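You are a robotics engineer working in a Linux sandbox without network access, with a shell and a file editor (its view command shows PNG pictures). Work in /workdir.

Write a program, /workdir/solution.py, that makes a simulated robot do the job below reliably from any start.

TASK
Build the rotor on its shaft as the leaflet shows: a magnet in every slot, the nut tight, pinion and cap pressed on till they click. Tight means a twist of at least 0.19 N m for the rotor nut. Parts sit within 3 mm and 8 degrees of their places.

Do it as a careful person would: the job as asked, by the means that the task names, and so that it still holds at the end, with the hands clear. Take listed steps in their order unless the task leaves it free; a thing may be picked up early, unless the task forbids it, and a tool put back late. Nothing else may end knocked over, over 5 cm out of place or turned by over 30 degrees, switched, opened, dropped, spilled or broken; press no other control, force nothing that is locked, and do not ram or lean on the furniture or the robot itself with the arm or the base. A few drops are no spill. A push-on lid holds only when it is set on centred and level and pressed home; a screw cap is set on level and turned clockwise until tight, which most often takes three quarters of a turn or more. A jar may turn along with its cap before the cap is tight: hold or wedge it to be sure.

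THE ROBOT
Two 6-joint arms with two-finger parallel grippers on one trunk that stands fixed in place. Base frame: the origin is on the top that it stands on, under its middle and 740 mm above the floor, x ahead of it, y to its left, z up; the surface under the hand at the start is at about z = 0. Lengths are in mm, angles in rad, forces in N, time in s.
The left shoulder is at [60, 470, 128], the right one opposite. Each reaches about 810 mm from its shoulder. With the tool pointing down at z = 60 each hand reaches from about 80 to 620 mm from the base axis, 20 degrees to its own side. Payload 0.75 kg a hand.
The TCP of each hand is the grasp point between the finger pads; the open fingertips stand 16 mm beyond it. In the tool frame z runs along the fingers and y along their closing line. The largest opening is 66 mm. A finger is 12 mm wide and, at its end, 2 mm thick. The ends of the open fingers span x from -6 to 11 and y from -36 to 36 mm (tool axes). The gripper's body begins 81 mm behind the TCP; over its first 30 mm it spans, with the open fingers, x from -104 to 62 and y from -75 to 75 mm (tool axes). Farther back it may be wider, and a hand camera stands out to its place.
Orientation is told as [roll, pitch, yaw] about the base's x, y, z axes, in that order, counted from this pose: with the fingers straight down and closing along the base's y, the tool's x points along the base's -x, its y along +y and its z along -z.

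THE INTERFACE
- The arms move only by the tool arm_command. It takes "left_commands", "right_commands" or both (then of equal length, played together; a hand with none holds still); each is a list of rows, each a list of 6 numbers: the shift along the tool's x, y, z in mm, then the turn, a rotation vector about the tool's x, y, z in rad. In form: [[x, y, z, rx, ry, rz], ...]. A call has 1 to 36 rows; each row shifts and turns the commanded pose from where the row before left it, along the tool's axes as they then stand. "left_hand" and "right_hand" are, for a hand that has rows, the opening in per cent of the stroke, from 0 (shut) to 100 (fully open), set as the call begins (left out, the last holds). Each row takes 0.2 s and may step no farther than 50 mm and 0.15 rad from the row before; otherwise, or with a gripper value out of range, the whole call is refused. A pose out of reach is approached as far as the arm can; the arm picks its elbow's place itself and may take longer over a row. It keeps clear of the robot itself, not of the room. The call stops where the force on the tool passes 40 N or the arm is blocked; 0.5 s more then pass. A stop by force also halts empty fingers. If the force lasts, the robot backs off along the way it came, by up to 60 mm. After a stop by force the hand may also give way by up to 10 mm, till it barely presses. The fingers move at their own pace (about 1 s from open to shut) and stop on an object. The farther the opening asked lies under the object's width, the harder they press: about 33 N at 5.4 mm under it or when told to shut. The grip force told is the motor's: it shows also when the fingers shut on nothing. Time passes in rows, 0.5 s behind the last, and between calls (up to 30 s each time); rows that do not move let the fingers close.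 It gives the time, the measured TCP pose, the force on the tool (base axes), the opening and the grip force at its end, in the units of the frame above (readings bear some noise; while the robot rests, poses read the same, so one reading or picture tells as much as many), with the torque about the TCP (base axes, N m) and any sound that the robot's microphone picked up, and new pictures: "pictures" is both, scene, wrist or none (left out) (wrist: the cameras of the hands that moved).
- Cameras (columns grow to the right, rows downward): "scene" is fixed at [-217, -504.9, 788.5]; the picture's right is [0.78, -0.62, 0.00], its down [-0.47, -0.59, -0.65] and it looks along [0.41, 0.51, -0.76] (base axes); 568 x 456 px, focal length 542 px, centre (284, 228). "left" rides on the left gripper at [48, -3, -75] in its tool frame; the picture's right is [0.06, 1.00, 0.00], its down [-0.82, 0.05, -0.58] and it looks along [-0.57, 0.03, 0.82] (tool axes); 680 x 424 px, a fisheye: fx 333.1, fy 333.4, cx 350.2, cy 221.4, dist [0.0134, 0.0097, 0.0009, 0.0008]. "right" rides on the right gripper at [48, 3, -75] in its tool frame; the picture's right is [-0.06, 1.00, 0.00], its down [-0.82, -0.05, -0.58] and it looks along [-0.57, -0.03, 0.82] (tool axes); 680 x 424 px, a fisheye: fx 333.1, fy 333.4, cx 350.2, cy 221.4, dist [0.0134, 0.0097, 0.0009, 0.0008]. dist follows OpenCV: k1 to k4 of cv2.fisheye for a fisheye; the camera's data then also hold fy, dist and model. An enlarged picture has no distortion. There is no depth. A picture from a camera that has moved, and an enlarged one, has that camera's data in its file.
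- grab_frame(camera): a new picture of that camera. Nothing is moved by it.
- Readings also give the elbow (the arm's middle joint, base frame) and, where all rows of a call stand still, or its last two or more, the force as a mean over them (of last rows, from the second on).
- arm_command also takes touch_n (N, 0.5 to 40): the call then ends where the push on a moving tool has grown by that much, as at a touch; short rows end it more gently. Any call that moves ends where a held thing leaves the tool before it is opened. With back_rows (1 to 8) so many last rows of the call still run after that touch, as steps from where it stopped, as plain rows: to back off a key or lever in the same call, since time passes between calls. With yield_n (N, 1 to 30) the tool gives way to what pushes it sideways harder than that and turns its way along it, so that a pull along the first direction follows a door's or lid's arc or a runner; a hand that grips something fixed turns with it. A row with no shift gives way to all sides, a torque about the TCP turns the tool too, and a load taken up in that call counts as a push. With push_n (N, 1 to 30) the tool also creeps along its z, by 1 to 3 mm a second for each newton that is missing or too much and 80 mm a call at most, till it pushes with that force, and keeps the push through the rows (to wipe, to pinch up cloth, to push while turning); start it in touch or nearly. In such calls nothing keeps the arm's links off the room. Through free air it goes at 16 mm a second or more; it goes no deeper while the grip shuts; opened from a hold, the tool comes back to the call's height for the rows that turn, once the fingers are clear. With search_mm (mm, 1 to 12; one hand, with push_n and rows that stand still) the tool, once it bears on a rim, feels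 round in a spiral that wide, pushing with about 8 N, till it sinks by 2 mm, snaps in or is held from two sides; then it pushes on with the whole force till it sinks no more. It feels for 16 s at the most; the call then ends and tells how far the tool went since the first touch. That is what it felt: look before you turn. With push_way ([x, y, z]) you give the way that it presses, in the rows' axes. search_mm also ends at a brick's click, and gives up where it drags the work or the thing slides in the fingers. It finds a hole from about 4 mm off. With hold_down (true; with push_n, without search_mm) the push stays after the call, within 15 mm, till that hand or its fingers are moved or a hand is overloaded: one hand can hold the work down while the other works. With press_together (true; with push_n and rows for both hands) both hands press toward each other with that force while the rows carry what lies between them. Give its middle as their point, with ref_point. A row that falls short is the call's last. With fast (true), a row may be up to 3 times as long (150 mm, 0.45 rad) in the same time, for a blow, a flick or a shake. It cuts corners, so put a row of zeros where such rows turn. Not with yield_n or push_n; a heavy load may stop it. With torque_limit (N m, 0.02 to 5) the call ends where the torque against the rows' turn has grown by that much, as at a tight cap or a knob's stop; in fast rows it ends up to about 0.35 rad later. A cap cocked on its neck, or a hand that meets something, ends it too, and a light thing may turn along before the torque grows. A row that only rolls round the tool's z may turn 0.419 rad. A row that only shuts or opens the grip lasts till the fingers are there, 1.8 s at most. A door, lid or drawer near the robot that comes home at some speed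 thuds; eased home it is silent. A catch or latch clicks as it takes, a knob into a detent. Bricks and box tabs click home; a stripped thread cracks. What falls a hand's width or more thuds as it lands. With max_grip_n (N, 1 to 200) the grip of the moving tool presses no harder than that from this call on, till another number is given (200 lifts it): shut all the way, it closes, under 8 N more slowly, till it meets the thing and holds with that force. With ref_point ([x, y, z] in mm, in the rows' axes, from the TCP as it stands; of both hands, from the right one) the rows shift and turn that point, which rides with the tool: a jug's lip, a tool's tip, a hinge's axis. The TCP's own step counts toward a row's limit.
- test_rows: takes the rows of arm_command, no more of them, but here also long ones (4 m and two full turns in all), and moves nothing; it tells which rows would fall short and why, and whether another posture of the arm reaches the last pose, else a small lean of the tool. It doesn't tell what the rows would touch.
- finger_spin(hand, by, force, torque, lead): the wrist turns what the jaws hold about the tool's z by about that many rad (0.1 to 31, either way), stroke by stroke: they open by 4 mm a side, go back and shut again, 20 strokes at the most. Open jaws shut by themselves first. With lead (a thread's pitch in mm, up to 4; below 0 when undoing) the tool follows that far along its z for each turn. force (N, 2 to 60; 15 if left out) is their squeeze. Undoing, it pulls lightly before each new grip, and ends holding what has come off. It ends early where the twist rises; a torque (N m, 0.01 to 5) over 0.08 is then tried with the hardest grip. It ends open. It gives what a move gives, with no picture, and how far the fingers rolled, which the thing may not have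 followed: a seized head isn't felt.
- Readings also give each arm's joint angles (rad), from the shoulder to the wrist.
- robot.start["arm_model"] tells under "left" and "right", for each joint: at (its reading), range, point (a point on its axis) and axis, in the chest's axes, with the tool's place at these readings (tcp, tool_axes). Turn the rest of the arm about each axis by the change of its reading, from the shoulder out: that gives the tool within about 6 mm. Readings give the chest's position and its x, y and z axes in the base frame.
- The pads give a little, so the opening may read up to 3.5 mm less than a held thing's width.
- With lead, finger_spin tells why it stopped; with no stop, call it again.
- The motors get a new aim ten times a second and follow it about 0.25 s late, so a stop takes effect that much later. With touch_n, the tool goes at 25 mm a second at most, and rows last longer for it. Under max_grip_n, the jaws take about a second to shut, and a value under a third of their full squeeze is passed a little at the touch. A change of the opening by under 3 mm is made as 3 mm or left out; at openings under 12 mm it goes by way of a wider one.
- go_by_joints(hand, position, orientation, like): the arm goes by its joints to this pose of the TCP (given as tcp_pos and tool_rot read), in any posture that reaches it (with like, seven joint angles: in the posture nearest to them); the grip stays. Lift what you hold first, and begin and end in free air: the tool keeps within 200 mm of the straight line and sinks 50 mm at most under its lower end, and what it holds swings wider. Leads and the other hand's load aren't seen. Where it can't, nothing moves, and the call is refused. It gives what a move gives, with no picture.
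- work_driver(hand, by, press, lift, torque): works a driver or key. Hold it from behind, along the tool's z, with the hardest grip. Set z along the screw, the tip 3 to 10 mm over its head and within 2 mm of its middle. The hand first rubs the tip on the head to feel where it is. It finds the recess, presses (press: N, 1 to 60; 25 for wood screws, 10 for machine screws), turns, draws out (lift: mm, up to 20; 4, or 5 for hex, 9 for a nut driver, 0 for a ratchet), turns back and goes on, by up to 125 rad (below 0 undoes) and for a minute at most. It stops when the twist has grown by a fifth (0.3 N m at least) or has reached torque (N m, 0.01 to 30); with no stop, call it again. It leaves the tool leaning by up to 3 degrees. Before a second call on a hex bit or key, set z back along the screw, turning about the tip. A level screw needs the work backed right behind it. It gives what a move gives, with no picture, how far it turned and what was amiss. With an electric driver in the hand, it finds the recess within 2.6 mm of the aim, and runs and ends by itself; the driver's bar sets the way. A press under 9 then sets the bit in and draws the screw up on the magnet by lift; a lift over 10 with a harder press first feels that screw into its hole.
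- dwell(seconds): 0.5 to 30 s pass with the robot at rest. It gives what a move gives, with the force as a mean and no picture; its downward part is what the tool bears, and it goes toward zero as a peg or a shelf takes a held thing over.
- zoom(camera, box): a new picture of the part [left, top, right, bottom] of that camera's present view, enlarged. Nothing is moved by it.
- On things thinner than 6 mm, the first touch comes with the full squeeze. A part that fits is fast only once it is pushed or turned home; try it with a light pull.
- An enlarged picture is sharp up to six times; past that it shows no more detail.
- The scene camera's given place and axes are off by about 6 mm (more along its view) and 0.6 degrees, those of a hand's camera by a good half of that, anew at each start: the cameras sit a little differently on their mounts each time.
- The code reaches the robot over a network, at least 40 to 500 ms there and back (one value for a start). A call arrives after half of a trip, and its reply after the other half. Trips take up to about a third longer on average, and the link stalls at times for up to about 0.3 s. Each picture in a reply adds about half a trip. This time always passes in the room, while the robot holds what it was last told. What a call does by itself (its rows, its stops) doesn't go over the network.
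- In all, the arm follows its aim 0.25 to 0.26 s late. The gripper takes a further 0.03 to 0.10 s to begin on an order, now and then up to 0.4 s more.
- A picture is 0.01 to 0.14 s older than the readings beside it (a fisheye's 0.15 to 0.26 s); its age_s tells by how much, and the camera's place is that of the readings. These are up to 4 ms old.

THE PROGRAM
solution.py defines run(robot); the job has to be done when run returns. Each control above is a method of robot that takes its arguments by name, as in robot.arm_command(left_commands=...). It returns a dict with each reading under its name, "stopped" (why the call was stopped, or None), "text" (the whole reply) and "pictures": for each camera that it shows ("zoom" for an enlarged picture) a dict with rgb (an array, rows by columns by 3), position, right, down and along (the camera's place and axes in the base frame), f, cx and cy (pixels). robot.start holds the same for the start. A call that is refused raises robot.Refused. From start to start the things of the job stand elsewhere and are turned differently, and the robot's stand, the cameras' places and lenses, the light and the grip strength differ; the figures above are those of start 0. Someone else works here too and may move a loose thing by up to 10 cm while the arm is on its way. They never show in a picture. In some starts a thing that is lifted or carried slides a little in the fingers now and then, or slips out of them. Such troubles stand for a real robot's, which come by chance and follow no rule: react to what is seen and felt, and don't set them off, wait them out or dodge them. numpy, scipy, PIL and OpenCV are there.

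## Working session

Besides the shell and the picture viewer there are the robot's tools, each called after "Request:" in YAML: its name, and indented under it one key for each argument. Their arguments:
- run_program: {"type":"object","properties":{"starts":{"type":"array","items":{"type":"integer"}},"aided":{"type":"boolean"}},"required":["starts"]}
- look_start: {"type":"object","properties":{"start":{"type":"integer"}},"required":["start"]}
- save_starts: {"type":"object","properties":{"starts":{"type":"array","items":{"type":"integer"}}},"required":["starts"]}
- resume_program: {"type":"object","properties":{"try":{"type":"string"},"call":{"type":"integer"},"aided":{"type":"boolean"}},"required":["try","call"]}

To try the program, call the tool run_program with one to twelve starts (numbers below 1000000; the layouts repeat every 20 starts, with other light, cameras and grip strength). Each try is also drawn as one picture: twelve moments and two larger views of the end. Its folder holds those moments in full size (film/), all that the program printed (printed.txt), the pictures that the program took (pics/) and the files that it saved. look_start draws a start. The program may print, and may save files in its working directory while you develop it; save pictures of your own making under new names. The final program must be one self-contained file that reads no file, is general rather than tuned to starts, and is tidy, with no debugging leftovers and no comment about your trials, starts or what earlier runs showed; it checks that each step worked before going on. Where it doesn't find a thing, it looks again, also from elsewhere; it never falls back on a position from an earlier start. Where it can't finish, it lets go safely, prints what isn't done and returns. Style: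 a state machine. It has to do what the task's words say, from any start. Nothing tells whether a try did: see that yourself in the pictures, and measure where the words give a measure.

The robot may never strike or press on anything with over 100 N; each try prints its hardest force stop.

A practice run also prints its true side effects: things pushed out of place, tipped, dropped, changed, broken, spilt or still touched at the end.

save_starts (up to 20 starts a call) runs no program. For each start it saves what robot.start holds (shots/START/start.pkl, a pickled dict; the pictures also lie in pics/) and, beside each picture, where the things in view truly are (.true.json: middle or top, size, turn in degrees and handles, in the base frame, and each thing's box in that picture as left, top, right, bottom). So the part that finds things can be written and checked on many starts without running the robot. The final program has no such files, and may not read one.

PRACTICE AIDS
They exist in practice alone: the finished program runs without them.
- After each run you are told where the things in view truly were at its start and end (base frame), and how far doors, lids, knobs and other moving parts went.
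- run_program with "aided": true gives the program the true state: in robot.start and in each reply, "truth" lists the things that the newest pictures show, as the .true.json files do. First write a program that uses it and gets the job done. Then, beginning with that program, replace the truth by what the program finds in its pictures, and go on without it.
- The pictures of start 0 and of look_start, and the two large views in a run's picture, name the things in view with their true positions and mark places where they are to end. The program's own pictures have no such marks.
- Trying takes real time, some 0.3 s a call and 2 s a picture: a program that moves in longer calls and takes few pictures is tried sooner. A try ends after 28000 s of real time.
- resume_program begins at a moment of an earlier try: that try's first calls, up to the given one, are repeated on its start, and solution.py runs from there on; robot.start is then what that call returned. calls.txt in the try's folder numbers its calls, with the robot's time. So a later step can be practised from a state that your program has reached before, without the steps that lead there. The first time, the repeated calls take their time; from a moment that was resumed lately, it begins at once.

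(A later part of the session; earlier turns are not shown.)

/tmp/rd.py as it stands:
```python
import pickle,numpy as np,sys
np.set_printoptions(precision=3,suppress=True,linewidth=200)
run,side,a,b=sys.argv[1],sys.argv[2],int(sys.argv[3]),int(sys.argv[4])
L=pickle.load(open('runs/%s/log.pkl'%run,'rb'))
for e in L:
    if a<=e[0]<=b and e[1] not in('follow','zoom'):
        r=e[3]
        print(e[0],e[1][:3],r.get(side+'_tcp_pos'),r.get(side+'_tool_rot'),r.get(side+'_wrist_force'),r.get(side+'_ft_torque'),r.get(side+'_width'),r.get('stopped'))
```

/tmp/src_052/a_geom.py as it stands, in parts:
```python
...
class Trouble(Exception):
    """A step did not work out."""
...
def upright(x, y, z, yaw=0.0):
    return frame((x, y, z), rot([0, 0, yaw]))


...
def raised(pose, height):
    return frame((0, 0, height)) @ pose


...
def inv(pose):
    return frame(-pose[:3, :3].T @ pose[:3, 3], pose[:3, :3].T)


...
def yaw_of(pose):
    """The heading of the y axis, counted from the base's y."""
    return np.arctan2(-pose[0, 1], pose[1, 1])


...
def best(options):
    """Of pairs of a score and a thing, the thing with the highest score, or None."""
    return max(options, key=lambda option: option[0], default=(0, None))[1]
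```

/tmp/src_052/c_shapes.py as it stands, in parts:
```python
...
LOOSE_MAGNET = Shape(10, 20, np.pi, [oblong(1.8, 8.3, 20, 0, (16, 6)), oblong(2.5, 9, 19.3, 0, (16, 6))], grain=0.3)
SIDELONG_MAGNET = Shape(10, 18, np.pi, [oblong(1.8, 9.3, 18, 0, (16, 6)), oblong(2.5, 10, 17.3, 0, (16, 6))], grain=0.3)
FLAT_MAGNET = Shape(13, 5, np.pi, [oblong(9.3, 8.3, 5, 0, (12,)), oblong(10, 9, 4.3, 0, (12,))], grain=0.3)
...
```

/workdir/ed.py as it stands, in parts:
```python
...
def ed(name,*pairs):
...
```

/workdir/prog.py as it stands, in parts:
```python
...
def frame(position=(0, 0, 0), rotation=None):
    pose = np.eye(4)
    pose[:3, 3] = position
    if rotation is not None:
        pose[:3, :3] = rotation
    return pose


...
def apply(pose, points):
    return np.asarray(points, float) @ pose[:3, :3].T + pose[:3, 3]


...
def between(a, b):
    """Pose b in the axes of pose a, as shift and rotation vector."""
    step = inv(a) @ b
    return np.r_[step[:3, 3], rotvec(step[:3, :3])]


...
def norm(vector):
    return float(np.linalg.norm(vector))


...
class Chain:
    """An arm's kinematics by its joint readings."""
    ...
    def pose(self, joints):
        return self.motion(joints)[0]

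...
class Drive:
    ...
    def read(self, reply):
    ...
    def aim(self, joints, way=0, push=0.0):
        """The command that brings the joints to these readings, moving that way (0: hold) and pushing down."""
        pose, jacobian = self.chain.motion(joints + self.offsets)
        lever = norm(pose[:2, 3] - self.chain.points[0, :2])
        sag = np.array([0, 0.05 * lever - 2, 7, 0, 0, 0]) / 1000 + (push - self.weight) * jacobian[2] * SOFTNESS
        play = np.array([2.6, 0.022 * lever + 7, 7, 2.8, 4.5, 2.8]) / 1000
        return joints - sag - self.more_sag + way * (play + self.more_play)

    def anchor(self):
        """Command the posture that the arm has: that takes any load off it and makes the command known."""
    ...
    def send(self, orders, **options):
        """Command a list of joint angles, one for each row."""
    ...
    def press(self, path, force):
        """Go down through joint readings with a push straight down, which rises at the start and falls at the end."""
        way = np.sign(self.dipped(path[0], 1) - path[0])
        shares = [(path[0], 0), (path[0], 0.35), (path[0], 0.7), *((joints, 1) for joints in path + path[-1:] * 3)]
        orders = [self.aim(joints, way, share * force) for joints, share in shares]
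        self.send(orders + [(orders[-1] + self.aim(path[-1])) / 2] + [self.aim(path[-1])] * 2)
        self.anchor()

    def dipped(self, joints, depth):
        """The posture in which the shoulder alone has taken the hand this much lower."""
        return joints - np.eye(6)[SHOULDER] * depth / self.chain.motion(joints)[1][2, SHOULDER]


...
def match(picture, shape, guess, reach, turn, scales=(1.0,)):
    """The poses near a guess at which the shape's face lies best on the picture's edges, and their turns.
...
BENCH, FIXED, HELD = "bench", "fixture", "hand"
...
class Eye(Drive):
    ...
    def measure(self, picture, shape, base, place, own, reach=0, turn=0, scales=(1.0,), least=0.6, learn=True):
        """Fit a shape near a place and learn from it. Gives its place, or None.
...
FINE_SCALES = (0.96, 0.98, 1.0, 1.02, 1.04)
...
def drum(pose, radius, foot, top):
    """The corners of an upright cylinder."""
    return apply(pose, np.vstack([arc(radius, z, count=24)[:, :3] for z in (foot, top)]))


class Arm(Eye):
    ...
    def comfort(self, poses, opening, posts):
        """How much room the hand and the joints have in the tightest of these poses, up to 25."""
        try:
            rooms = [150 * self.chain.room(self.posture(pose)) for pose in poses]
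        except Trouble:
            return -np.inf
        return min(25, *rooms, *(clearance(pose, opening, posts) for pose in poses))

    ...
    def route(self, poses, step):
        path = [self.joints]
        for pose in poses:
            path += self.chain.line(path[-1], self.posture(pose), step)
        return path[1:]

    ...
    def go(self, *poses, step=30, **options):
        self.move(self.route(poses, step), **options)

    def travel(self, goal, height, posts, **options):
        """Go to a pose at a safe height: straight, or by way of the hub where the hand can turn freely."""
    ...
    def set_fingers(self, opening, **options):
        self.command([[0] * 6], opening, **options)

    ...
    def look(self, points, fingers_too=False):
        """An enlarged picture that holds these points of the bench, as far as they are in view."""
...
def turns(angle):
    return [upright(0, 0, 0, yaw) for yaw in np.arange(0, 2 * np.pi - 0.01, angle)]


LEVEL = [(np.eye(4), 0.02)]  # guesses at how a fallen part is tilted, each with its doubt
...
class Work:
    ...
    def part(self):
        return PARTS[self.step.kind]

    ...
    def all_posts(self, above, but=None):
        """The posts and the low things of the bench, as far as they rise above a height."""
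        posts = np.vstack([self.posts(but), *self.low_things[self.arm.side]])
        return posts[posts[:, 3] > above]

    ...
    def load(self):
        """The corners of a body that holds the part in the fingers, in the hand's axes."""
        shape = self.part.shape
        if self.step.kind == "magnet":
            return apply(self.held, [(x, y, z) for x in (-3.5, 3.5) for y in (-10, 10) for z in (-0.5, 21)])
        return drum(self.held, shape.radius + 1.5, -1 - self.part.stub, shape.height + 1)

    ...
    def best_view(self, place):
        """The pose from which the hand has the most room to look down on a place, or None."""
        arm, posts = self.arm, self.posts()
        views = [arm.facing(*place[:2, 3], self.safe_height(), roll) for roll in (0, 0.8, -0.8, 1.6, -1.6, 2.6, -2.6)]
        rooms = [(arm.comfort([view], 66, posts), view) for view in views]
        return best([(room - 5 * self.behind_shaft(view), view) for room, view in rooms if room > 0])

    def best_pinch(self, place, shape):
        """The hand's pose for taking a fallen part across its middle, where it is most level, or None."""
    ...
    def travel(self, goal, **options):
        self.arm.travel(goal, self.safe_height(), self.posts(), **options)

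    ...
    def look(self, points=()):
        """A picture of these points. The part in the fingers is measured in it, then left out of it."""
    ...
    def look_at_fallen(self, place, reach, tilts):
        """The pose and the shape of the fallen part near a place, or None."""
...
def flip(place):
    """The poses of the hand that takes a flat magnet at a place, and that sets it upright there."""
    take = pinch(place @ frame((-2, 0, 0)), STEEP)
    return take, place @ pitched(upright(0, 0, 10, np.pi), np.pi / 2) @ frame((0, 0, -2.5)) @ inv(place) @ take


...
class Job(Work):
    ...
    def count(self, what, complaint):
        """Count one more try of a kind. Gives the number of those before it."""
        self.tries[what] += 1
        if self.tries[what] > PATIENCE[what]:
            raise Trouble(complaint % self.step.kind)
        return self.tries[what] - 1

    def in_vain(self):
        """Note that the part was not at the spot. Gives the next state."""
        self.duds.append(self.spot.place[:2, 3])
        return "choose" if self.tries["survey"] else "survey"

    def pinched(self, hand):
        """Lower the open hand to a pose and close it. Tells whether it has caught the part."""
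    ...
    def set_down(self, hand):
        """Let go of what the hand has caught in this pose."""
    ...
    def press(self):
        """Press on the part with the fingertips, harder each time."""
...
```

```bash
cd /workdir && cat > /tmp/key.py <<'E'
import glob,re,collections,pickle,numpy as np,sys
import prog as P
np.set_printoptions(precision=1,suppress=True,linewidth=200)
start=pickle.load(open('shots/0/start.pkl','rb'))
ch=P.Chain(start,'left')
rows=[]
for f in sorted(sum([glob.glob('runs/%s*/out.txt'%r) for r in RUNS],[])):
    run=f.split('/')[1]
    try: L=pickle.load(open(f.replace('out.txt','log.pkl'),'rb'))
    except Exception: continue
    st=None
    for l in open(f).read().split('\n'):
        m=re.match(r'\s*(\d+)\s+[\d.]+ ([A-Z_]+) ?(.*)',l)
        if not m: continue
        if st:
            F=[e for e in L if e[1]=='follow' and st[0]<e[0]<=int(m[1])]
            sh=[ch.pose(e[2]['end'])[2,3]-ch.pose(e[2]['path'][-1])[2,3] for e in F]
            e=F[0][2]; a,b=ch.pose(e['start']),ch.pose(e['path'][-1]); d=P.between(a,b); c=P.between(b,ch.pose(e['end']))
            rows.append((run,st[1],np.array(sh),d,c))
            st=None
        if m[2]=='LOWER' and ('ring' in m[3].split() or 'core' in m[3]): st=(int(m[1]),m[3])
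for run,s,sh,d,c in rows:
    if sh[0]>3: print(run[4:],s,sh,'move',np.r_[d[:3],d[3:]*1000],'end',np.r_[c[:2],c[3:]*1000])
print('passed first:',np.array([r[2][0] for r in rows if r[2][0]<=3]))
E
python3 -c "RUNS=['051','052'];exec(open('/tmp/key.py').read())"
```

```text
start112 8 core [ 5.8 -0.1  0.7  1.9] move [  0.8  -0.6  -8.5  16.7 -17.3  -0.9] end [ 0.1  1.5  8.3 -5.7  2.8]
start112 15 ring [ 4.2 -0.   0.8] move [ -0.1   1.2 -11.   15.   15.9  -0. ] end [-1.2 -0.3  3.9  8.1  0.8]
start113 0 ring [ 5.4 -1.6 -0.7  2.7] move [  0.4   0.2 -12.5  -2.5   9.5   2.9] end [-1.4 -0.6 -1.5  6.5 -2.5]
start113 15 ring [ 7.4 -0.5  5.2  0.2  2.8] move [  3.5   0.4 -12.2 -18.3  -7.7 -10.7] end [ -2.2  -1.3 -15.    4.8  -0.9]
start114 15 ring [ 5.2 -0.8  1.7] move [ -0.4   1.1 -10.7  19.1  -4.2  -3.4] end [ 0.7 -0.5  5.9 -2.7  3.4]
start115 8 core [4.9 0.1 1.2 0.9] move [ -0.   -0.7  -9.  -15.3  21.3  -0.4] end [-0.7  0.5 -4.7  7.7  1. ]
start115 15 ring [ 3.4 -1.7  2.1] move [-0.9  0.2 -9.8 25.7  5.  -5. ] end [ 0.5  1.  10.3  0.1  4.2]
start116 0 ring [ 3.3  0.8  0.7 -0. ] move [  0.7   0.  -11.2  -1.7 -17.7  -3. ] end [  1.3   0.4  -0.3 -10.3   2.3]
start117 1 core [4.2 0.9 0.7 1.3] move [  0.7  -0.4  -9.4   2.2 -23.   -5.5] end [-0.  -0.1  0.2 -8.6 -2.6]
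start117 15 ring [ 5.  -0.4  0.3] move [  0.1   1.2 -11.5  14.1  11.2  -2.9] end [ 0.1 -0.1  2.9  9.8  4.2]
start118 0 ring [5.7 1.1 1.8 3.3] move [  0.6   0.2 -10.7  -0.3 -25.8   0.6] end [  0.9  -0.1   0.4 -10.3   0.7]
start118 1 core [5.9 0.3 2.1 2.3] move [ -0.3  -0.  -10.1  21.4   3.1   3.8] end [-0.2  0.4 10.7  6.2  3.9]
start118 15 ring [ 5.1 -0.   0.1] move [ -0.4   0.9 -11.5  17.9   1.6  -4.4] end [ 0.2 -0.6  5.   4.4  1.3]
start119 1 core [ 4.8 -0.1  2.   1.7] move [-1.1 -0.1 -9.8 -5.1 26.3  2.4] end [-0.2 -0.2 -4.8  6.7 -3.3]
start119 15 ring [4.9 0.2 0.3] move [  0.1   1.3 -10.1  14.3 -19.1   2.3] end [ 0.5 -0.7  0.7 -5.1  1.9]
start121 8 core [4.6 0.4 0.7 0.4] move [  0.3  -0.7  -7.9 -11.8 -23.7  -1.9] end [ 0.7  0.2 -3.2 -9.4 -1.1]
start123 1 core [3.6 1.6 0.1 0.5] move [ 0.2  1.4 -7.5 17.2 22.9  0.3] end [-1.  -0.6 -0.2  8.   2.6]
start124 1 core [ 5.3  0.4 -0.1  0.3] move [  0.1  -0.3  -8.  -12.1 -28.7  -5. ] end [ 1.5 -0.5 -3.  -9.5 -0.8]
start124 8 core [5.1 0.7 0.9 1.4] move [ -0.1  -0.8  -9.9  -3.7 -19.9   1.6] end [ 0.3  1.   2.7 -9.   3.4]
start125 15 ring [ 4.9  0.1  3.6 -1.1  1.8] move [-0.3  0.2 -9.9 18.8  9.8  8.7] end [-0.5  0.6  3.6  5.2 -2.8]
start126 0 ring [3.1 0.1 1.7 1.7] move [  0.4  -0.1  -9.9  13.2 -19.9  -5.5] end [ 1.1  0.5  1.  -8.1  3.3]
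start126 1 core [3.8 0.6 0.5 1.9] move [-0.5  0.4 -9.  25.   8.8  0.8] end [ 1.   0.2 10.   1.2 -0.2]
start126 8 core [4.7 0.  1.7 2.4] move [-0.9 -0.  -9.5 20.8  6.7  4.2] end [ 0.6  0.9  8.2  1.  -0.6]
start128 0 ring [ 3.5  2.7 -1.1 -0.2] move [  1.6  -0.2 -10.1   3.7 -26.8   7.2] end [ 0.4  0.8  2.3 -8.2  1.7]
start128 8 core [ 9.4  0.4  5.4  1.1  5.4 -0.2  3.5  1.   3.7  0.9] move [ -0.4  -1.5 -15.1   8.7  -2.8 -79. ] end [-0.4  1.2 17.  -3.1  1. ]
start128 8 core [ 4.9  1.   4.7 -0.1  0.4  0.3] move [-0.1 -0.2 -8.9 29.3 -6.8 -7.8] end [-0.   1.4  7.6 -1.1 -1.1]
start128 15 ring [4.7 2.2 0.5] move [  1.3  -0.6 -10.3  16.4 -18.8   5. ] end [-0.9  1.3  5.5 -2.3 -2.2]
start131 15 ring [13.6  4.5 13.1  4.2 12.8  3.9 12.8  3.8 12.1  3.6] move [  3.6  -1.  -15.4   4.6  14.    4. ] end [-5.8  1.1  7.5 26.  -5.2]
start131 15 ring [ 3.8 -0.9  3.9  0.3  3.4  1.2  3.9  1.7  4.1  0.5] move [ 9.8 -0.7 -4.5 -0.5 18.2 21.4] end [-3.8  1.1  8.1  8.2 -1.6]
start132 0 ring [ 4.5 -1.2 -0.6  0.5] move [-0.2  1.1 -9.7 21.1 -4.9 -4.9] end [ 0.3  0.5  9.1 -7.1 -2.1]
start132 1 core [ 5.4 -0.5 -0.2 -0.1] move [  1.   -0.1  -8.2   4.2 -33.6  -2.1] end [ 1.  -0.4 -0.1 -8.4  2.9]
start132 8 core [12.9  3.9 11.2  2.3 10.7  1.4  9.2 -0.   5.6  1.3] move [  4.8   0.6 -12.7  -5.7  11.1  -4.4] end [-6.4 -1.2 -6.1 30.9  4.2]
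start132 8 core [ 4.9  0.5  5.   0.3 -0.1  0.5] move [  2.3   0.4  -7.6 -14.2  20.8  -3.5] end [-2.3 -1.1 -2.6 12.2  5.6]
start132 15 ring [ 5.4 -0.6  1.3] move [ -0.3   0.5 -10.9  15.6  19.7  -4.2] end [-0.4 -0.5  5.4  5.4 -0. ]
start134 1 core [ 3.  -0.9  1.  -0.2] move [ -0.5   1.6 -10.6  18.5  12.6  -5.1] end [-0.3 -0.5  2.6  3.6 -1.5]
start134 15 ring [4.9 1.1 0.7] move [  1.2   0.7 -11.5  16.3 -14.9  -0.5] end [-0.4  0.1  2.7 -3.   2.6]
start135 1 core [4.9 1.9 2.1 2.1] move [  0.7   0.7  -9.7  15.6 -23.3  -0.8] end [ 1.4  0.3  1.5 -7.7 -3.4]
start135 8 core [4.4 1.  2.  2.3] move [ 2.1 -1.5 -7.6 17.   9.5 51.4] end [-1.2  1.4  3.5  6.9 -5.2]
passed first: [ 1.2  0.4  0.6 -3.3 -2.5 -0.5 -1.5 -0.2 -1.   1.3  1.   0.4 -0.5 -0.5 -3.1 -0.4  0.  -3.7 -6.3 -6.9 -0.2 -1.2 -1.3  0.4 -1.1 -0.3  0.1  2.4  0.2 -2.1  0.8 -1.   0.2 -2.4 -1.7 -0.6  0.1  0.3 -1.8
 -1.2  0.2  0.9  1.   0.6  0.3 -0.4 -2.4 -0.8  0.1  0.3 -1.2  0.6  2.8  1.9 -0.4 -2.8 -1.1 -1.3 -4.  -0.6  2. ]
```

```bash
cd /workdir && cat > /tmp/lean.py <<'E'
import glob,re,collections,pickle,numpy as np,sys
res=collections.defaultdict(list)
for f in sorted(sum([glob.glob('runs/%s*/out.txt'%r) for r in ['039','044','045','051','052']],[])):
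    run=f.split('/')[1]
    try: L=pickle.load(open(f.replace('out.txt','log.pkl'),'rb'))
    except Exception: continue
    rep={e[0]:e[3] for e in L if e[1]=='arm_command'}
    cur=None
    for l in open(f).read().split('\n'):
        m=re.match(r'\s*(\d+)\s+[\d.]+ ([A-Z_]+) ?(.*)',l)
        if not m: continue
        w=m[3].split()
        if m[2]=='PICK' and w[1] in('ring','core'):
            n=int(m[1])+1
            r=rep.get(n)
            if r is None: continue
            side='left' if 'left_tool_rot' in r else 'right'
            cur=[run[4:],m[3],round(r['left_tool_rot'][1],2),0,0,r['left_tcp_pos'][:2]]; res[round(cur[2]*4)].append(cur)
        elif m[2]=='PICK': cur=None
        elif cur and m[2]=='ENTER': cur[3]+=1
        elif cur and m[2]=='TROUBLE' and 'stopped' not in m[3]: cur[4]+=1
for k,v in res.items():
    print(k,len(v),collections.Counter(c[3] for c in v))
    if k: print([(c[0][5:],c[1][:2],c[3],c[4]) for c in v])
E
python3 - < /tmp/lean.py
```

```text
0 250 Counter({1: 194, 0: 46, 2: 4, 3: 2, 8: 1, 10: 1, 5: 1, 4: 1})
1 30 Counter({1: 15, 0: 9, 2: 2, 6: 1, 8: 1, 19: 1, 7: 1})
[('74', '1 ', 2, 0), ('74', '15', 1, 0), ('81', '0 ', 1, 0), ('81', '15', 1, 0), ('85', '0 ', 1, 0), ('86', '0 ', 1, 0), ('94', '1 ', 1, 0), ('101', '0 ', 1, 0), ('101', '15', 0, 4), ('102', '0 ', 1, 0), ('105', '15', 0, 0), ('105', '15', 1, 0), ('106', '0 ', 0, 0), ('96', '15', 0, 4), ('97', '15', 0, 3), ('97', '15', 0, 3), ('98', '1 ', 1, 0), ('113', '15', 2, 3), ('113', '15', 1, 0), ('116', '15', 1, 0), ('121', '0 ', 1, 0), ('121', '15', 1, 0), ('125', '0 ', 1, 0), ('126', '0 ', 0, 0), ('130', '15', 0, 0), ('131', '0 ', 0, 0), ('131', '15', 6, 4), ('132', '8 ', 8, 1), ('135', '8 ', 19, 2), ('135', '8 ', 7, 0)]
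```

```bash
cd /workdir && cat ed.py
python3 - <<'E'
from ed import ed
ed('h','''    def clearing(self):''','''    def best_drag(self, top):
        """The hand's poses at both ends of the clearest way for drawing a part by its top, or None."""
        posts = self.all_posts(2, top[:2])
        steps = [turn[:3, 0] * 18 for turn in turns(np.pi / 6)]
        step = max(steps, key=lambda step: distance(top + step, posts) + distance(top + 2 * step, posts))
        options = []
        for turn, lean in product(turns(np.pi / 4), PINCH_LEANS):
            way = [pinch(upright(*place) @ turn, lean) for place in (top, top + 2 * step)]
            room = self.arm.comfort(way, 0, posts[posts[:, 3] > top[2] + 2])
            if room > CRAMPED:
                options.append((room - 8 * abs(lean), way))
        return best(options)

    def clearing(self):''',
'''part.turn), (0, 0.25, -0.25, 0.5, -0.5)):''','''part.turn), PINCH_LEANS):''',
'''LINES = (170, 240, 130, 205)
''','''LINES, PINCH_LEANS = (170, 240, 130, 205), (0, 0.25, -0.25, 0.5, -0.5)
''',
'''        return max(places, key=lambda place: min(arm.comfort(flip(place), 28, posts),
                                                 np.hypot(*(posts[:, :2] - place[:2, 3]).T).min() - 45))''',
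'''        return max(places, key=lambda at: min(arm.comfort(flip(at), 28, posts), distance(at[:3, 3], posts) - 35))''',
'''def pinch(place, lean):''','''def distance(point, posts):
    """How far a point is from the nearest post, as seen from above."""
    return (np.hypot(*(posts[:, :2] - point[:2]).T) - posts[:, 2]).min()


def pinch(place, lean):''')
ed('i','''PATIENCE = {"trouble": 12, "survey": 8, "right": 10, "miss": len(SHIFTS), "press": len(FORCES) + 2, "stroke": 20}''',
'''PATIENCE = {"trouble": 12, "survey": 8, "drag": 6, "right": 10, "miss": len(SHIFTS), "press": len(FORCES) + 2,
            "stroke": 20}''',
'''        arm.go(hand, step=4, free=False)
        arm.anchor()
        arm.set_fingers(self.part.opening + 4)
        arm.go(raised(arm.hand(), 30), step=8)
''','''        arm.go(hand, step=4, free=False)
        arm.anchor()
        self.held, arm.weight = None, 0.0
        arm.set_fingers(self.part.opening + 4)
        arm.go(raised(arm.hand(), 30), step=8)

    def lay_in_clearing(self, held, turn):
        """Set the part that lies so in the hand down in a clearing, turned in such steps as suits the arm."""
        arm, self.place = self.arm, self.clearing()
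        puts = [self.place @ way @ inv(held) for way in turns(turn)]
        self.set_down(raised(max(puts, key=lambda put: arm.comfort([put], arm.width + 14, self.all_posts(0))), 1))
''',
'''        hand = found and self.best_pinch(*found)
        if hand is None:
            return self.in_vain()
        place, shape = found
''','''        if found is None:
            return self.in_vain()
        place, shape = found
        hand = self.best_pinch(place, shape)
        if self.tries.pop("boxed in", False) or hand is None:
            self.place = place @ upright(0, 0, shape.level)
            return "drag"
''',
'''        if not self.pinched(hand):
            raise Trouble("the fingers missed the fallen %s" % self.step.kind)
        self.place = self.clearing()
        if shape in (LOOSE_MAGNET, SIDELONG_MAGNET):
            self.set_down(raised(flip(self.place)[0], 8))
        else:
            hand = inv(upright(*place[:3, 3], yaw_of(place))) @ arm.hand()
            puts = [self.place @ turn @ hand for turn in turns(np.pi if shape is FLAT_MAGNET else np.pi / 3)]
            self.set_down(raised(max(puts, key=lambda put: arm.comfort([put], arm.width + 14, self.all_posts(0))), 1))
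        return "right"
''','''        if not self.pinched(hand):
            self.tries["boxed in"] = True
            raise Trouble("the fingers missed the fallen %s" % self.step.kind)
        if shape in (LOOSE_MAGNET, SIDELONG_MAGNET):
            self.place = self.clearing()
            self.set_down(raised(flip(self.place)[0], 8))
        else:
            held = inv(arm.hand()) @ upright(*place[:3, 3], yaw_of(place))
            self.lay_in_clearing(held, np.pi if shape is FLAT_MAGNET else np.pi / 3)
        return "right"

    def drag(self):
        """Draw a fallen part that the fingers cannot get round into the open, with their tips on top of it."""
        arm, way = self.arm, self.best_drag(self.place[:3, 3])
        if way is None:
            return self.in_vain()
        self.count("drag", "the fallen %s cannot be got at")
        self.travel(raised(way[0], 15), opening=0)
        arm.go(way[0], step=5, free=False)
        arm.press(arm.route(way, 4), 5)
        self.spot = self.spot._replace(place=upright(*(self.place + way[1] - way[0])[:2, 3], 0))
        return "fetch"
''',
'''        """Bring the part next to its seat and look at both."""
''','''        """Bring the part next to its seat and look at both."""
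        if self.part.fits == KEYED and self.held[2, 2] < np.cos(0.15) and self.tries["right"] < 3:
            return "shift"
''',
'''    def enter(self):''','''    def shift(self):
        """Lay down a disc that sits askew in the fingers, to take it afresh with the hand upright."""
        self.lay_in_clearing(self.held, np.pi / 3)
        return "right"

    def enter(self):''',
'''(0, 0.04, -0.04, 0.08, -0.08)''','''(0, 0.04, -0.04, 0, 0.08, -0.08)''')
E
grep -n "def upright" -A3 src/a_geom.py; grep -n "class Shape" -A14 src/c_shapes.py; grep -n "MAGNET" src/c_shapes.py; ls runs/052_start133/ck | grep -E "^04(4|5|7)"; ls runs/052_start132/ck | grep -E "^024"; ls runs/052_start131/ck | grep -E "^04[34]"; ls runs/052_start135/ck | grep -E "^02[2-4]"
```

```text
# tiny edit helper
def ed(name,*pairs):
    import glob
    p=glob.glob('/workdir/src/%s_*.py'%name)[0]; s=open(p).read()
    for a,b in zip(pairs[::2],pairs[1::2]):
        if isinstance(a,tuple):
            i=s.index(a[0]); j=s.index(a[1],i+1) if a[1] else len(s); s=s[:i]+b+s[j:]
        else:
            assert s.count(a)==1,(s.count(a),a); s=s.replace(a,b)
    open(p,'w').write(s)
33:def upright(x, y, z, yaw=0.0):
34-    return frame((x, y, z), rot([0, 0, yaw]))
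35-
36-
48:class Shape:
49-    """A part as the camera sees it. Its origin is the middle of its underside.
50-
51-    face: the edges of one level face, by which it is found; others: further edges;
52-    posts: upright cylinders (radius, foot, top) that hide edges; period: the turn that maps it on itself;
53-    grain: how close its edges lie to each other.
54-    """
55-
56-    def __init__(self, radius, height, period, face, others=(), posts=(), grain=1.2):
57-        self.radius, self.height, self.period, self.posts, self.grain = radius, height, period, posts, grain
58-        self.face = np.vstack(face)
59-        self.edges = np.vstack([self.face, *others])
60-        self.level = float(np.median(self.face[:, 2]))
61-
62-    def shown(self, edges, eye):
103:MAGNET_FACE = oblong(1.8, 8.3, 20, 0, (16, 10))
104:MAGNET_FACE[MAGNET_FACE[:, 3] != 0, 6] = 1  # between fingers or in a slot, the chamfers at the ends are dark
105:MAGNET = Shape(10, 20, np.pi, [MAGNET_FACE, seen_from(-1, oblong(2.5, 9, 19.3, 0, (16, 6)))],
107:SUNK_MAGNET = Shape(10, 20, np.pi, [MAGNET_FACE], grain=0.3)
108:LOOSE_MAGNET = Shape(10, 20, np.pi, [oblong(1.8, 8.3, 20, 0, (16, 6)), oblong(2.5, 9, 19.3, 0, (16, 6))], grain=0.3)
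109:SIDELONG_MAGNET = Shape(10, 18, np.pi, [oblong(1.8, 9.3, 18, 0, (16, 6)), oblong(2.5, 10, 17.3, 0, (16, 6))], grain=0.3)
110:FLAT_MAGNET = Shape(13, 5, np.pi, [oblong(9.3, 8.3, 5, 0, (12,)), oblong(10, 9, 4.3, 0, (12,))], grain=0.3)
0447_choose_14.pkl
0447_fetch_14.pkl
0453_recover_14.pkl
0455_survey_14.pkl
0473_choose_14.pkl
0473_fetch_14.pkl
0479_recover_14.pkl
0240_choose_8.pkl
0241_find_8.pkl
0243_pick_8.pkl
0247_carry_8.pkl
0432_lower_14.pkl
0434_inspect_14.pkl
0436_choose_15.pkl
0437_find_15.pkl
0439_pick_15.pkl
0444_carry_15.pkl
0446_enter_15.pkl
0220_pick_8.pkl
0225_carry_8.pkl
0228_recover_8.pkl
0230_survey_8.pkl
0238_choose_8.pkl
0238_find_8.pkl
0243_pick_8.pkl
```

```bash
cd /workdir && grep -n "def drag\|def shift\|def lay_in_clearing\|def best_drag\|def distance" src/*.py && cat build.py && grep -n "def \|pkl" devrun.py | head -40; cat runs/052_start133/solution.py | head -20
```

```text
src/h_work.py:201:    def best_drag(self, top):
src/h_work.py:405:def distance(point, posts):
src/i_job.py:68:    def lay_in_clearing(self, held, turn):
src/i_job.py:199:    def drag(self):
src/i_job.py:285:    def shift(self):
# build.py final | build.py key=value ...   (dev)
import sys,glob,json,re
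src=''.join(open(f).read() for f in sorted(glob.glob('/workdir/src/[a-y]_*.py')))
compile(src,'prog','exec')
if sys.argv[1:]==['final']: src=re.sub(r'(?m)^.*# dev\n','',src); compile(src,'p','exec'); open('/workdir/solution.py','w').write(src); print(len(src.split('\n')),'lines')
else:
    states=re.findall(r'    def (\w+)\(self\):',src[src.index('- states'):])
    open('/workdir/prog.py','w').write(src+'\nSTATES=%r\n'%states)
    cfg={}
    for a in sys.argv[1:]:
        k,v=a.split('=')
        if k=='stop': v=[v.split(',')[0],int(v.split(',')[1])]
        if k=='resume': v=sorted(glob.glob(v))[0]; print(v)
        cfg[k]=v
    json.dump(cfg,open('/workdir/cfg.json','w'))
    open('/workdir/solution.py','w').write("import sys\nsys.path.insert(0,'/workdir')\nimport devrun\ndef run(robot): devrun.run(robot)\n")
8:    def __init__(s,robot): s._r=robot; s.start=robot.start; s.Refused=robot.Refused; s.n=0; s.L=[]; s.clock=0
9:    def __getattr__(s,name):
12:        def g(**k):
29:def log(*a): print('%4d %6.1f'%(R.n,R.clock),*a,file=OUT,flush=True)
30:def overlay(pic,shape,pose,text):
38:    def persistent_id(s,o): return 'robot' if o is R else 'big' if isinstance(o,np.ndarray) and o.size>1e5 else None
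40:    def __new__(c,*a): return P.Spot(*a[:5])
42:    def find_class(s,m,n): return OldSpot if n=='Spot' else super().find_class(m,n)
43:    def persistent_load(s,i): return R if i=='robot' else np.zeros((424,680,3),np.uint8)
44:def patch():
47:    def Fit(*a): f=F0(*a); last.append(f); return f
49:    def measure(s,pic,shape,base,place,own,*a,**k):
57:        pickle.dump(dict(pic=d,png=cv2.imencode('.png',pic.rgb)[1],clear=cv2.imencode('.png',pic.clear)[1],state=state,side=s.side,shape=shape,base=base,place=place,own=own,a=a,k=k,r=r,pose=f.pose,width=s.width,chain=s.chain),open('m/%s.pkl'%name,'wb'))
61:    def follow(s,path,*a,**k):
68:    def binit(s,*a,**k): B0(s,*a,**k); cv2.imwrite('m/map%04d.jpg'%R.n,np.clip(s.image,0,255).astype(np.uint8)[...,::-1])
71:    def tinit(s,*a):
76:        def wrap(name,f):
77:            def g(s):
78:                Pk(open('ck/%04d_%s_%d.pkl'%(R.n,name,s.done),'wb')).dump((name,s))
90:def run(robot):
106:    finally: pickle.dump(R.L,open('log.pkl','wb'))
import sys
sys.path.insert(0,'/workdir')
import devrun
def run(robot): devrun.run(robot)
```

```bash
cd /workdir && python3 build.py stop=choose,15 resume='runs/052_start133/ck/0447_fetch*' && sed -n 88,106p devrun.py
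```

```text
runs/052_start133/ck/0447_fetch_14.pkl
            return g
        setattr(P.Job,name,wrap(name,getattr(P.Job,name)))
def run(robot):
    global R,OUT
    R=Proxy(robot); OUT=open('out.txt','w'); patch()
    if CFG.get('drop'):
        rng=np.random.default_rng(int(np.sum(R.start['pictures']['scene']['rgb'])))
        INJ['steps']={int(rng.choice(eval(grp))):rng.uniform(0.25,1.0) for grp in CFG['drop'].split('/')}; log('inject',INJ['steps'])
    try:
        if CFG.get('resume'):
            f=CFG['resume']; R.n=int(os.path.basename(f)[:4]); state,job=Up(open('/workdir/'+f,'rb')).load()
            for o in (job,*job.arms.values()):
                for k,v in eval(open('/workdir/defaults.txt').read()).items(): o.__dict__.setdefault(k,v)
            if CFG.get('exec'): exec(open('/workdir/'+CFG['exec']).read(),dict(P.__dict__,job=job,log=log,R=R))
            else: job.run(CFG.get('state') or state)
        else: P.Job(R).run()
    except Exception as e:
        log(traceback.format_exc()[-1200:]); print('crash',repr(e)[:100])
    finally: pickle.dump(R.L,open('log.pkl','wb'))
```

Request:
resume_program:
  try: "052_start133"
  call: 447

```text
start 133: the program ran to its end; ended at 1172 s after 99 calls; force stops 0; side effects: none; picture: runs/053_start133/film.png
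truly, at the start (base frame, mm): brass end ring middle [99.0, 15.0, 4.0], turned -171.0 degrees; brass end ring middle [54.0, 104.0, 4.0], turned 154.0 degrees; slotted rotor core middle [199.0, 91.0, 10.0], turned 134.0 degrees; slotted rotor core middle [198.0, 213.0, 10.0], turned -169.0 degrees; rotor magnet middle [3.0, -152.0, 16.0], turned -65.0 degrees; rotor magnet middle [17.0, -185.0, 16.0], turned -65.0 degrees; rotor magnet middle [32.0, -218.0, 16.0], turned -65.0 degrees; rotor magnet middle [47.0, -250.0, 16.0], turned -65.0 degrees; rotor magnet middle [62.0, -283.0, 16.0], turned -65.0 degrees; rotor magnet middle [77.0, -316.0, 16.0], turned -65.0 degrees; rotor magnet middle [63.0, -125.0, 16.0], turned -65.0 degrees; rotor magnet middle [78.0, -157.0, 16.0], turned -65.0 degrees; rotor magnet middle [92.0, -190.0, 16.0], turned -65.0 degrees; rotor magnet middle [107.0, -223.0, 16.0], turned -65.0 degrees; rotor magnet middle [122.0, -256.0, 16.0], turned -65.0 degrees; rotor magnet middle [137.0, -288.0, 16.0], turned -65.0 degrees
truly, at the end (base frame, mm): brass end ring middle [99.0, 15.0, 4.0], turned -171.0 degrees; brass end ring middle [200.0, -60.0, 50.0], turned -180.0 degrees; slotted rotor core middle [200.0, -60.0, 64.0], turned 179.0 degrees; slotted rotor core middle [200.0, -60.0, 84.0], turned 178.0 degrees; rotor magnet middle [231.0, -117.0, 3.0], turned -135.0 degrees; rotor magnet middle [201.0, -39.0, 84.0], turned -92.0 degrees; rotor magnet middle [218.0, -51.0, 84.0], turned 28.0 degrees; rotor magnet middle [217.0, -71.0, 84.0], turned -33.0 degrees; rotor magnet middle [181.0, -70.0, 84.0], turned -151.0 degrees; pinion bearing middle [300.0, 197.0, 5.0], turned -67.0 degrees; rotor nut middle [267.0, 12.0, 5.0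], turned -93.0 degrees; sun pinion middle [247.0, -168.0, 30.0], turned -112.0 degrees; retaining cap middle [285.0, -255.0, 8.0], turned -57.0 degrees; pinion block middle [247.0, -168.0, 10.0], turned -112.0 degrees; magnet comb middle [70.0, -220.0, 6.0], turned -65.0 degrees; rotor shaft middle [200.0, -60.0, 63.0], turned 180.0 degrees
Not done (no magnet is to be found): magnet, ring, nut, pinion, bearing, cap
```

```bash
cd /workdir && grep -v "FAIL" runs/053_start133/out.txt | cut -c1-150 | head -70
```

```text
 447    0.0 FETCH 14 magnet
 449  931.0   see 019 r bench r13 q0.99 v1.00 s0 hand[ 0.  0.  0. -0. -0.  0.] own[   1.5    0.8   -0.9 -135.5 -214.7  727.3]
 451  942.9   see 020 r bench r13 q0.86 v1.00 s0 hand[ 0.  0.  0. -0.  0. -0.] own[-0.6  1.1 -1.7 -5.   8.2 -2.8]
 453  947.7 TROUBLE the fingers missed the fallen magnet
 453  947.7 RECOVER 14 magnet
 455  949.7 SURVEY 14 magnet
 464  966.8 CHOOSE 14 magnet
 465  972.1 FETCH 14 magnet
 465  972.1 CHOOSE 14 magnet
 465  972.1 SURVEY 14 magnet
 473  983.3 CHOOSE 14 magnet
 473  983.3 FETCH 14 magnet
 475  987.0   see 036 r bench r13 q0.89 v1.00 s1 hand[0. 0. 0. 0. 0. 0.] own[   0.1   -0.5    5.1 -239.3   70.7  709.8]
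 475  987.0 DRAG 14 magnet
 479 1005.8 FETCH 14 magnet
 481 1009.8 CHOOSE 14 magnet
 481 1009.8 FETCH 14 magnet
 481 1009.8 CHOOSE 14 magnet
 481 1009.8 SURVEY 14 magnet
 490 1035.2 CHOOSE 14 magnet
 490 1035.2 SURVEY 14 magnet
 498 1048.5 CHOOSE 14 magnet
 498 1048.5 FETCH 14 magnet
 500 1053.2 CHOOSE 14 magnet
 500 1053.2 SURVEY 14 magnet
 509 1082.9 CHOOSE 14 magnet
 509 1082.9 FETCH 14 magnet
 511 1087.0   see 103 r bench r13 q0.76 v1.00 s3 hand[ 0.  0.  0. -0. -0.  0.] own[   2.9   -2.5    3.8  454.5 -288.2 -691.5]
 513 1096.3   see 104 r bench r13 q0.80 v1.00 s6 hand[ 0.  0.  0.  0. -0.  0.] own[  0.6   0.8  -0.8 110.4  19.5  47.9]
 515 1100.9 TROUBLE the fingers missed the fallen magnet
 515 1100.9 RECOVER 14 magnet
 517 1102.9 SURVEY 14 magnet
 525 1116.2 CHOOSE 14 magnet
 525 1116.2 FETCH 14 magnet
 527 1119.9   see 105 r bench r13 q0.92 v1.00 s1 hand[ 0.  0.  0.  0.  0. -0.] own[  0.5   0.5  -5.7 -14.   36.  797.4]
 527 1119.9 DRAG 14 magnet
 531 1133.5 FETCH 14 magnet
 533 1137.5 CHOOSE 14 magnet
 533 1137.5 SURVEY 14 magnet
 542 1163.3 CHOOSE 14 magnet
 542 1163.3 SURVEY 14 magnet
 542 1163.3 TROUBLE no magnet is to be found
 542 1163.3 GIVE_UP 14 magnet
 544 1166.5 FINISH 14 magnet
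```

```bash
cd /workdir && python3 /tmp/rd.py 053_start133 right 474 481; python3 /tmp/rd.py 053_start133 right 526 532; grep -n "see 00[1-4]\|see 02[1-3]\|see 03[7-9]" runs/053_start133/out.txt | cut -c1-100; python3 show.py 053_start133 4 380 1 21 37 105; cat src/d_vision.py | sed -n '60,168p'
```

```text
474 arm [232.4, -121.7, 150.4] [0.035, 0.025, 1.096] [-0.2, 1.8, -0.2] [-0.1, 0.07, 0.01] 66.0 None
476 arm [232.9, -121.7, 48.8] [0.038, -0.246, 1.56] [0.1, -0.7, 0.7] [-0.23, 0.08, 0.07] 0.0 None
477 arm [234.1, -121.4, 33.4] [0.039, -0.244, 1.557] [1.1, 4.2, 0.3] [-0.19, 0.06, 0.06] 0.0 None
478 arm [202.9, -141.8, 30.5] [0.038, -0.231, 1.557] [3.9, 6.8, -3.6] [-0.24, 0.1, 0.08] 0.0 None
479 go_ [203.1, -141.5, 30.6] [0.037, -0.232, 1.557] [1.3, 4.3, -0.1] [-0.2, 0.09, 0.05] 0.0 None
480 arm [201.8, -141.0, 149.8] [0.033, 0.024, 1.154] [-0.8, -0.2, 0.1] [-0.21, 0.03, 0.0] 66.0 None
526 arm [230.7, -122.7, 150.3] [0.036, 0.027, 1.098] [-0.5, -2.0, -3.8] [0.23, -0.12, 0.0] 66.0 None
528 arm [232.7, -122.0, 39.0] [0.04, -0.246, 1.559] [-1.5, -1.4, -3.1] [0.19, -0.18, -0.03] 0.0 None
529 arm [233.9, -122.2, 23.4] [0.035, -0.248, 1.552] [0.3, 0.0, 0.3] [-0.22, 0.13, 0.05] 0.0 None
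530 arm [202.9, -140.4, 19.5] [0.038, -0.23, 1.553] [2.2, 4.1, -5.2] [0.16, -0.18, 0.0] 0.0 None
531 go_ [202.8, -140.2, 19.6] [0.038, -0.232, 1.555] [0.6, 0.9, -1.0] [-0.2, 0.14, 0.02] 0.0 None
532 arm [199.9, -141.0, 150.4] [0.033, 0.024, 1.152] [-0.5, -0.3, -2.3] [-0.02, -0.05, 0.02] 66.0 None
2: 449  931.0   see 001 r bench r13 q0.60 v1.00 s0 FAIL
3: 449  931.0   see 002 r bench r10 q0.55 v1.00 s0 FAIL
4: 449  931.0   see 003 r bench r10 q0.52 v1.00 s0 FAIL
5: 449  931.0   see 004 r bench r13 q0.60 v1.00 s1 FAIL
31: 475  987.0   see 021 r bench r13 q0.73 v1.00 s2 FAIL
32: 475  987.0   see 022 r bench r10 q0.57 v1.00 s0 FAIL
33: 475  987.0   see 023 r bench r10 q0.59 v1.00 s1 FAIL
49: 481 1009.8   see 037 r bench r13 q0.26 v1.00 s1 FAIL
50: 481 1009.8   see 038 r bench r10 q0.14 v1.00 s1 FAIL
51: 481 1009.8   see 039 r bench r10 q0.35 v1.00 s1 FAIL
    weight = size ** 2 / (size ** 2 + 100) * cv2.erode(seen.astype(np.uint8), np.ones((3, 3)))
    maps = []
    for angle in 2 * np.pi * np.arange(BINS) / BINS:
        along = np.maximum((gx * np.cos(angle) + gy * np.sin(angle)) / size, 0).astype(np.float32)
        maps.append(cv2.GaussianBlur(weight * along ** 8, (0, 0), 0.9))
    return maps + [maps[i] + maps[(i + BINS // 2) % BINS] for i in range(BINS)]


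def match(picture, shape, guess, reach, turn, scales=(1.0,)):
    """The poses near a guess at which the shape's face lies best on the picture's edges, and their turns.

    There is one for each scale, the best first.
    """
    step = float(np.clip(shape.radius / 60, 0.15, 0.8))
    slack = int(reach / step) + 1
    half = slack + int(np.abs(shape.face[:, :2]).max() * 1.42 * max(scales) / step) + 2
    grid = step * np.arange(-half, half + 1)
    plane = guess @ frame((0, 0, shape.level))
    maps = edge_maps(*picture.flatten(plane, grid, grid))
    eye = inv(guess)[:3, 3]
    turn = min(turn, shape.period / 2)
    best = {scale: (-1.0,) for scale in scales}
    for yaw in np.linspace(-turn, turn, 2 * int(turn * shape.radius / (2.5 * step) + 0.5) + 1):
        edges = shape.shown(moved(upright(0, 0, 0, yaw), shape.face), eye)
        sink = (eye[2] - shape.level) / (eye[2] - edges[:, 2:3])
        places = eye[:2] + (edges[:, :2] - eye[:2]) * sink
        across = np.arctan2(edges[:, 4], edges[:, 3]) + np.where(edges[:, 6] < 0, -np.pi / 2, np.pi / 2)
        layers = np.round(across / (2 * np.pi) * BINS).astype(int) % BINS + BINS * (edges[:, 6] == 0)
        for scale in scales:
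            corners = np.round(places * scale / step).astype(int) + half - slack
            score = np.zeros((2 * slack + 1,) * 2, np.float32)
            for layer, (x, y) in zip(layers.tolist(), np.clip(corners, 0, 2 * (half - slack)).tolist()):
                score += maps[layer][y:y + 2 * slack + 1, x:x + 2 * slack + 1]
            _, peak, _, place = cv2.minMaxLoc(score)
            best[scale] = max(best[scale], (peak / len(edges), yaw, scale, place))
    results = []
    for _, yaw, scale, place in sorted(best.values(), reverse=True):
        found = plane @ upright(*(step * (np.array(place) - slack)), 0, yaw)
        found[:3, 3] /= scale
        results.append((found @ frame((0, 0, -shape.level)), yaw))
    return results


def edge_offsets(picture, pixels, normals, bright, reach):
    """How far along its normal each pixel is from the likeliest edge within its reach, and which have one."""
    steps = np.arange(-np.ceil(reach.max()) - 2, np.ceil(reach.max()) + 2.1, 0.5)
    line = pixels[:, None] + steps[None, :, None] * normals[:, None]
    aside = normals[:, None, ::-1] * [1, -1]
    profile = np.sqrt(sum(picture.sample(picture.smooth, line + k * aside) for k in (-1.5, 0, 1.5)) / 3 + 10)
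    slope = 16 * (profile[:, 3:] ** 2 - profile[:, :-3] ** 2) / (2 * profile.mean(1, keepdims=True))
    size, places = np.linalg.norm(slope, axis=2), (steps[3:] + steps[:-3]) / 2
    low, mid, high = size[:, :-2], size[:, 1:-1], size[:, 2:]
    away = places[1:-1] / reach[:, None]
    peaks = (mid >= low) & (mid > high) & (mid > 4) & (np.abs(away) < 1)
    peaks &= slope[:, 1:-1].sum(2) * bright[:, None] >= 0
    score = peaks * np.sqrt(mid) * np.exp(-away ** 2)
    pick = np.arange(len(pixels)), score.argmax(1)
    fine = 0.25 * (low - high)[pick] / np.minimum((low - 2 * mid + high)[pick], -1e-6)
    return places[1:-1][pick[1]] + fine, peaks[pick]


class Fit:
    """A shape fitted to a pinhole picture's edges, from a start pose and a prior with a covariance.

    pose: the result; twist and spread: its offset from the prior and its covariance; surprise: that offset's
    square in standard deviations;
    seen: the share of the edges in view; quality: the share of those that lie on an edge of the picture.
    """

    def __init__(self, picture, shape, prior, covariance, start):
        self.twist, self.spread = between(prior, start), covariance
        self.seen = self.quality = self.surprise = 0.0
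        stiffness = np.linalg.inv(covariance)
        for turn, slack in enumerate(np.minimum((1.2, 0.8, 0.6, 0.45, 0.3, 0.25, 0.25), shape.grain)):
            self.pose = prior @ nudge(self.twist)
            edges = shape.shown(shape.face if turn < 2 else shape.edges, inv(self.pose)[:3, 3])
            offsets, found, rows, scale = self.compare(picture, edges, slack, turn >= 2)
            if found.sum() < 8:
                return
            noise = 0.1 + 0.3 * slack
            misses, step = offsets[found] / scale, np.zeros(6)
            rows = rows[found] / scale
            for width in (1.0, 0.5, 0.3):
                weights = 1 / (1 + ((misses - rows @ step) / (width * slack)) ** 2) / noise ** 2
                self.spread = np.linalg.inv((rows.T * weights) @ rows + stiffness)
                step = self.spread @ (rows.T @ (weights * misses) - stiffness @ self.twist)
            self.twist = between(prior, self.pose @ nudge(step))
        self.pose = prior @ nudge(self.twist)
        self.seen = len(found) / len(edges)
        self.surprise = self.twist @ stiffness @ self.twist
        self.quality = np.sum(np.abs(misses - rows @ step) < max(0.14, 0.6 / scale)) / len(found)

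    def compare(self, picture, edges, slack, widen):
        """For the edge points in view: offsets in pixels, which were found, their Jacobian, pixels per mm."""
        points = apply(self.pose, edges[:, :3])
        pixels = picture.project(points)
        along = picture.project(apply(self.pose, edges[:, :3] + 0.1 * edges[:, 3:6])) - pixels
        normals = along[:, ::-1] * [1, -1] / (np.linalg.norm(along, axis=1, keepdims=True) + 1e-9)
        pull = np.c_[normals, -(normals * points[:, :2]).sum(1) / points[:, 2]] * picture.focal[0] / points[:, 2:]
        pull = pull @ self.pose[:3, :3]
        rows = np.c_[pull, np.cross(edges[:, :3], pull)]
        scale = picture.focal[0] / np.median(points[:, 2])
        doubt = 3 * np.sqrt(((rows @ self.spread) * rows).sum(1)) * widen
        reach = np.maximum(slack * scale, 1.5) + np.minimum(doubt, 2 * scale)
        ends = pixels[:, None] + (reach + 2)[:, None, None] * normals[:, None] * np.array([[-1], [1]])
        use = picture.sees(ends).all(1)
        if not use.any():
            return np.zeros(0), np.zeros(0, bool), rows[use], scale
        return *edge_offsets(picture, pixels[use], normals[use], edges[use, 6], reach[use]), rows[use], scale
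```

View /tmp/a.png

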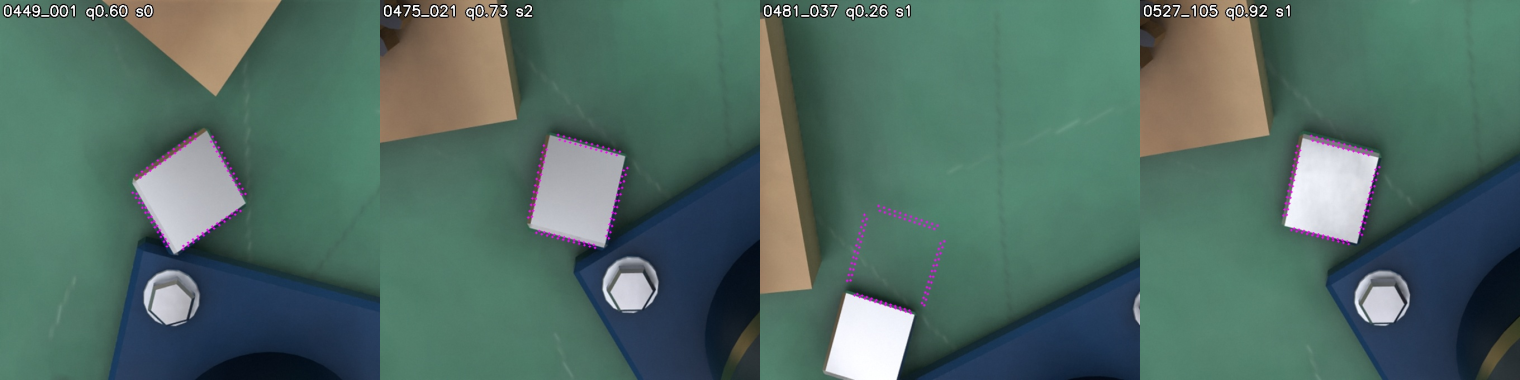

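```bash
cd /workdir && cat > x1.py <<'E'
arm=job.arm
def see():
    job.travel(job.best_view(job.spot.place),opening=66)
    f=job.look_at_fallen(job.spot.place,25,LEVEL)
    log('found',None if f is None else np.round(f[0][:3,3],1))
    return f
for force in (6,12):
    f=see()
    if f is None: break
    place,shape=f
    way=job.best_drag(apply(place,[0,0,5]))
    job.travel(raised(way[0],30),opening=28)
    closer=arm.measure(arm.look(drum(place,22,0,5)),shape,BENCH,place,[4,4,3,.05,.05,.05],5,0,FINE_SCALES,learn=False)
    log('closer',np.round(closer[:3,3],1))
    way=[frame((closer-place)[:3,3])@w for w in way]
    arm.set_fingers(0)
    arm.go(way[0],step=5,free=False); log('at',np.round(arm.hand()[:3,3],1),np.round(way[0][:3,3],1),np.round(way[1][:3,3],1))
    path=arm.route(way,3)
    w=np.sign(arm.dipped(path[0],1)-path[0])
    arm.send([arm.aim(path[0],w,s*force) for s in (0,.5,1,1,1)]); log('pressed',np.round(arm.hand()[:3,3],1))
    arm.look(drum(place,30,0,5))
    for part in np.array_split(np.array(path),3):
        arm.send([arm.aim(j,w,force) for j in part]); log('drag',np.round(arm.hand()[:3,3],1))
        arm.look(drum(place,45,0,5))
    arm.anchor()
    arm.go(raised(arm.hand(),30))
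    f2=see()
    if f2 is None or norm((f2[0]-place)[:2,3])>12: break
E
python3 build.py exec=x1.py resume='runs/053_start133/ck/0527_drag*'
```

```text
runs/053_start133/ck/0527_drag_14.pkl
```

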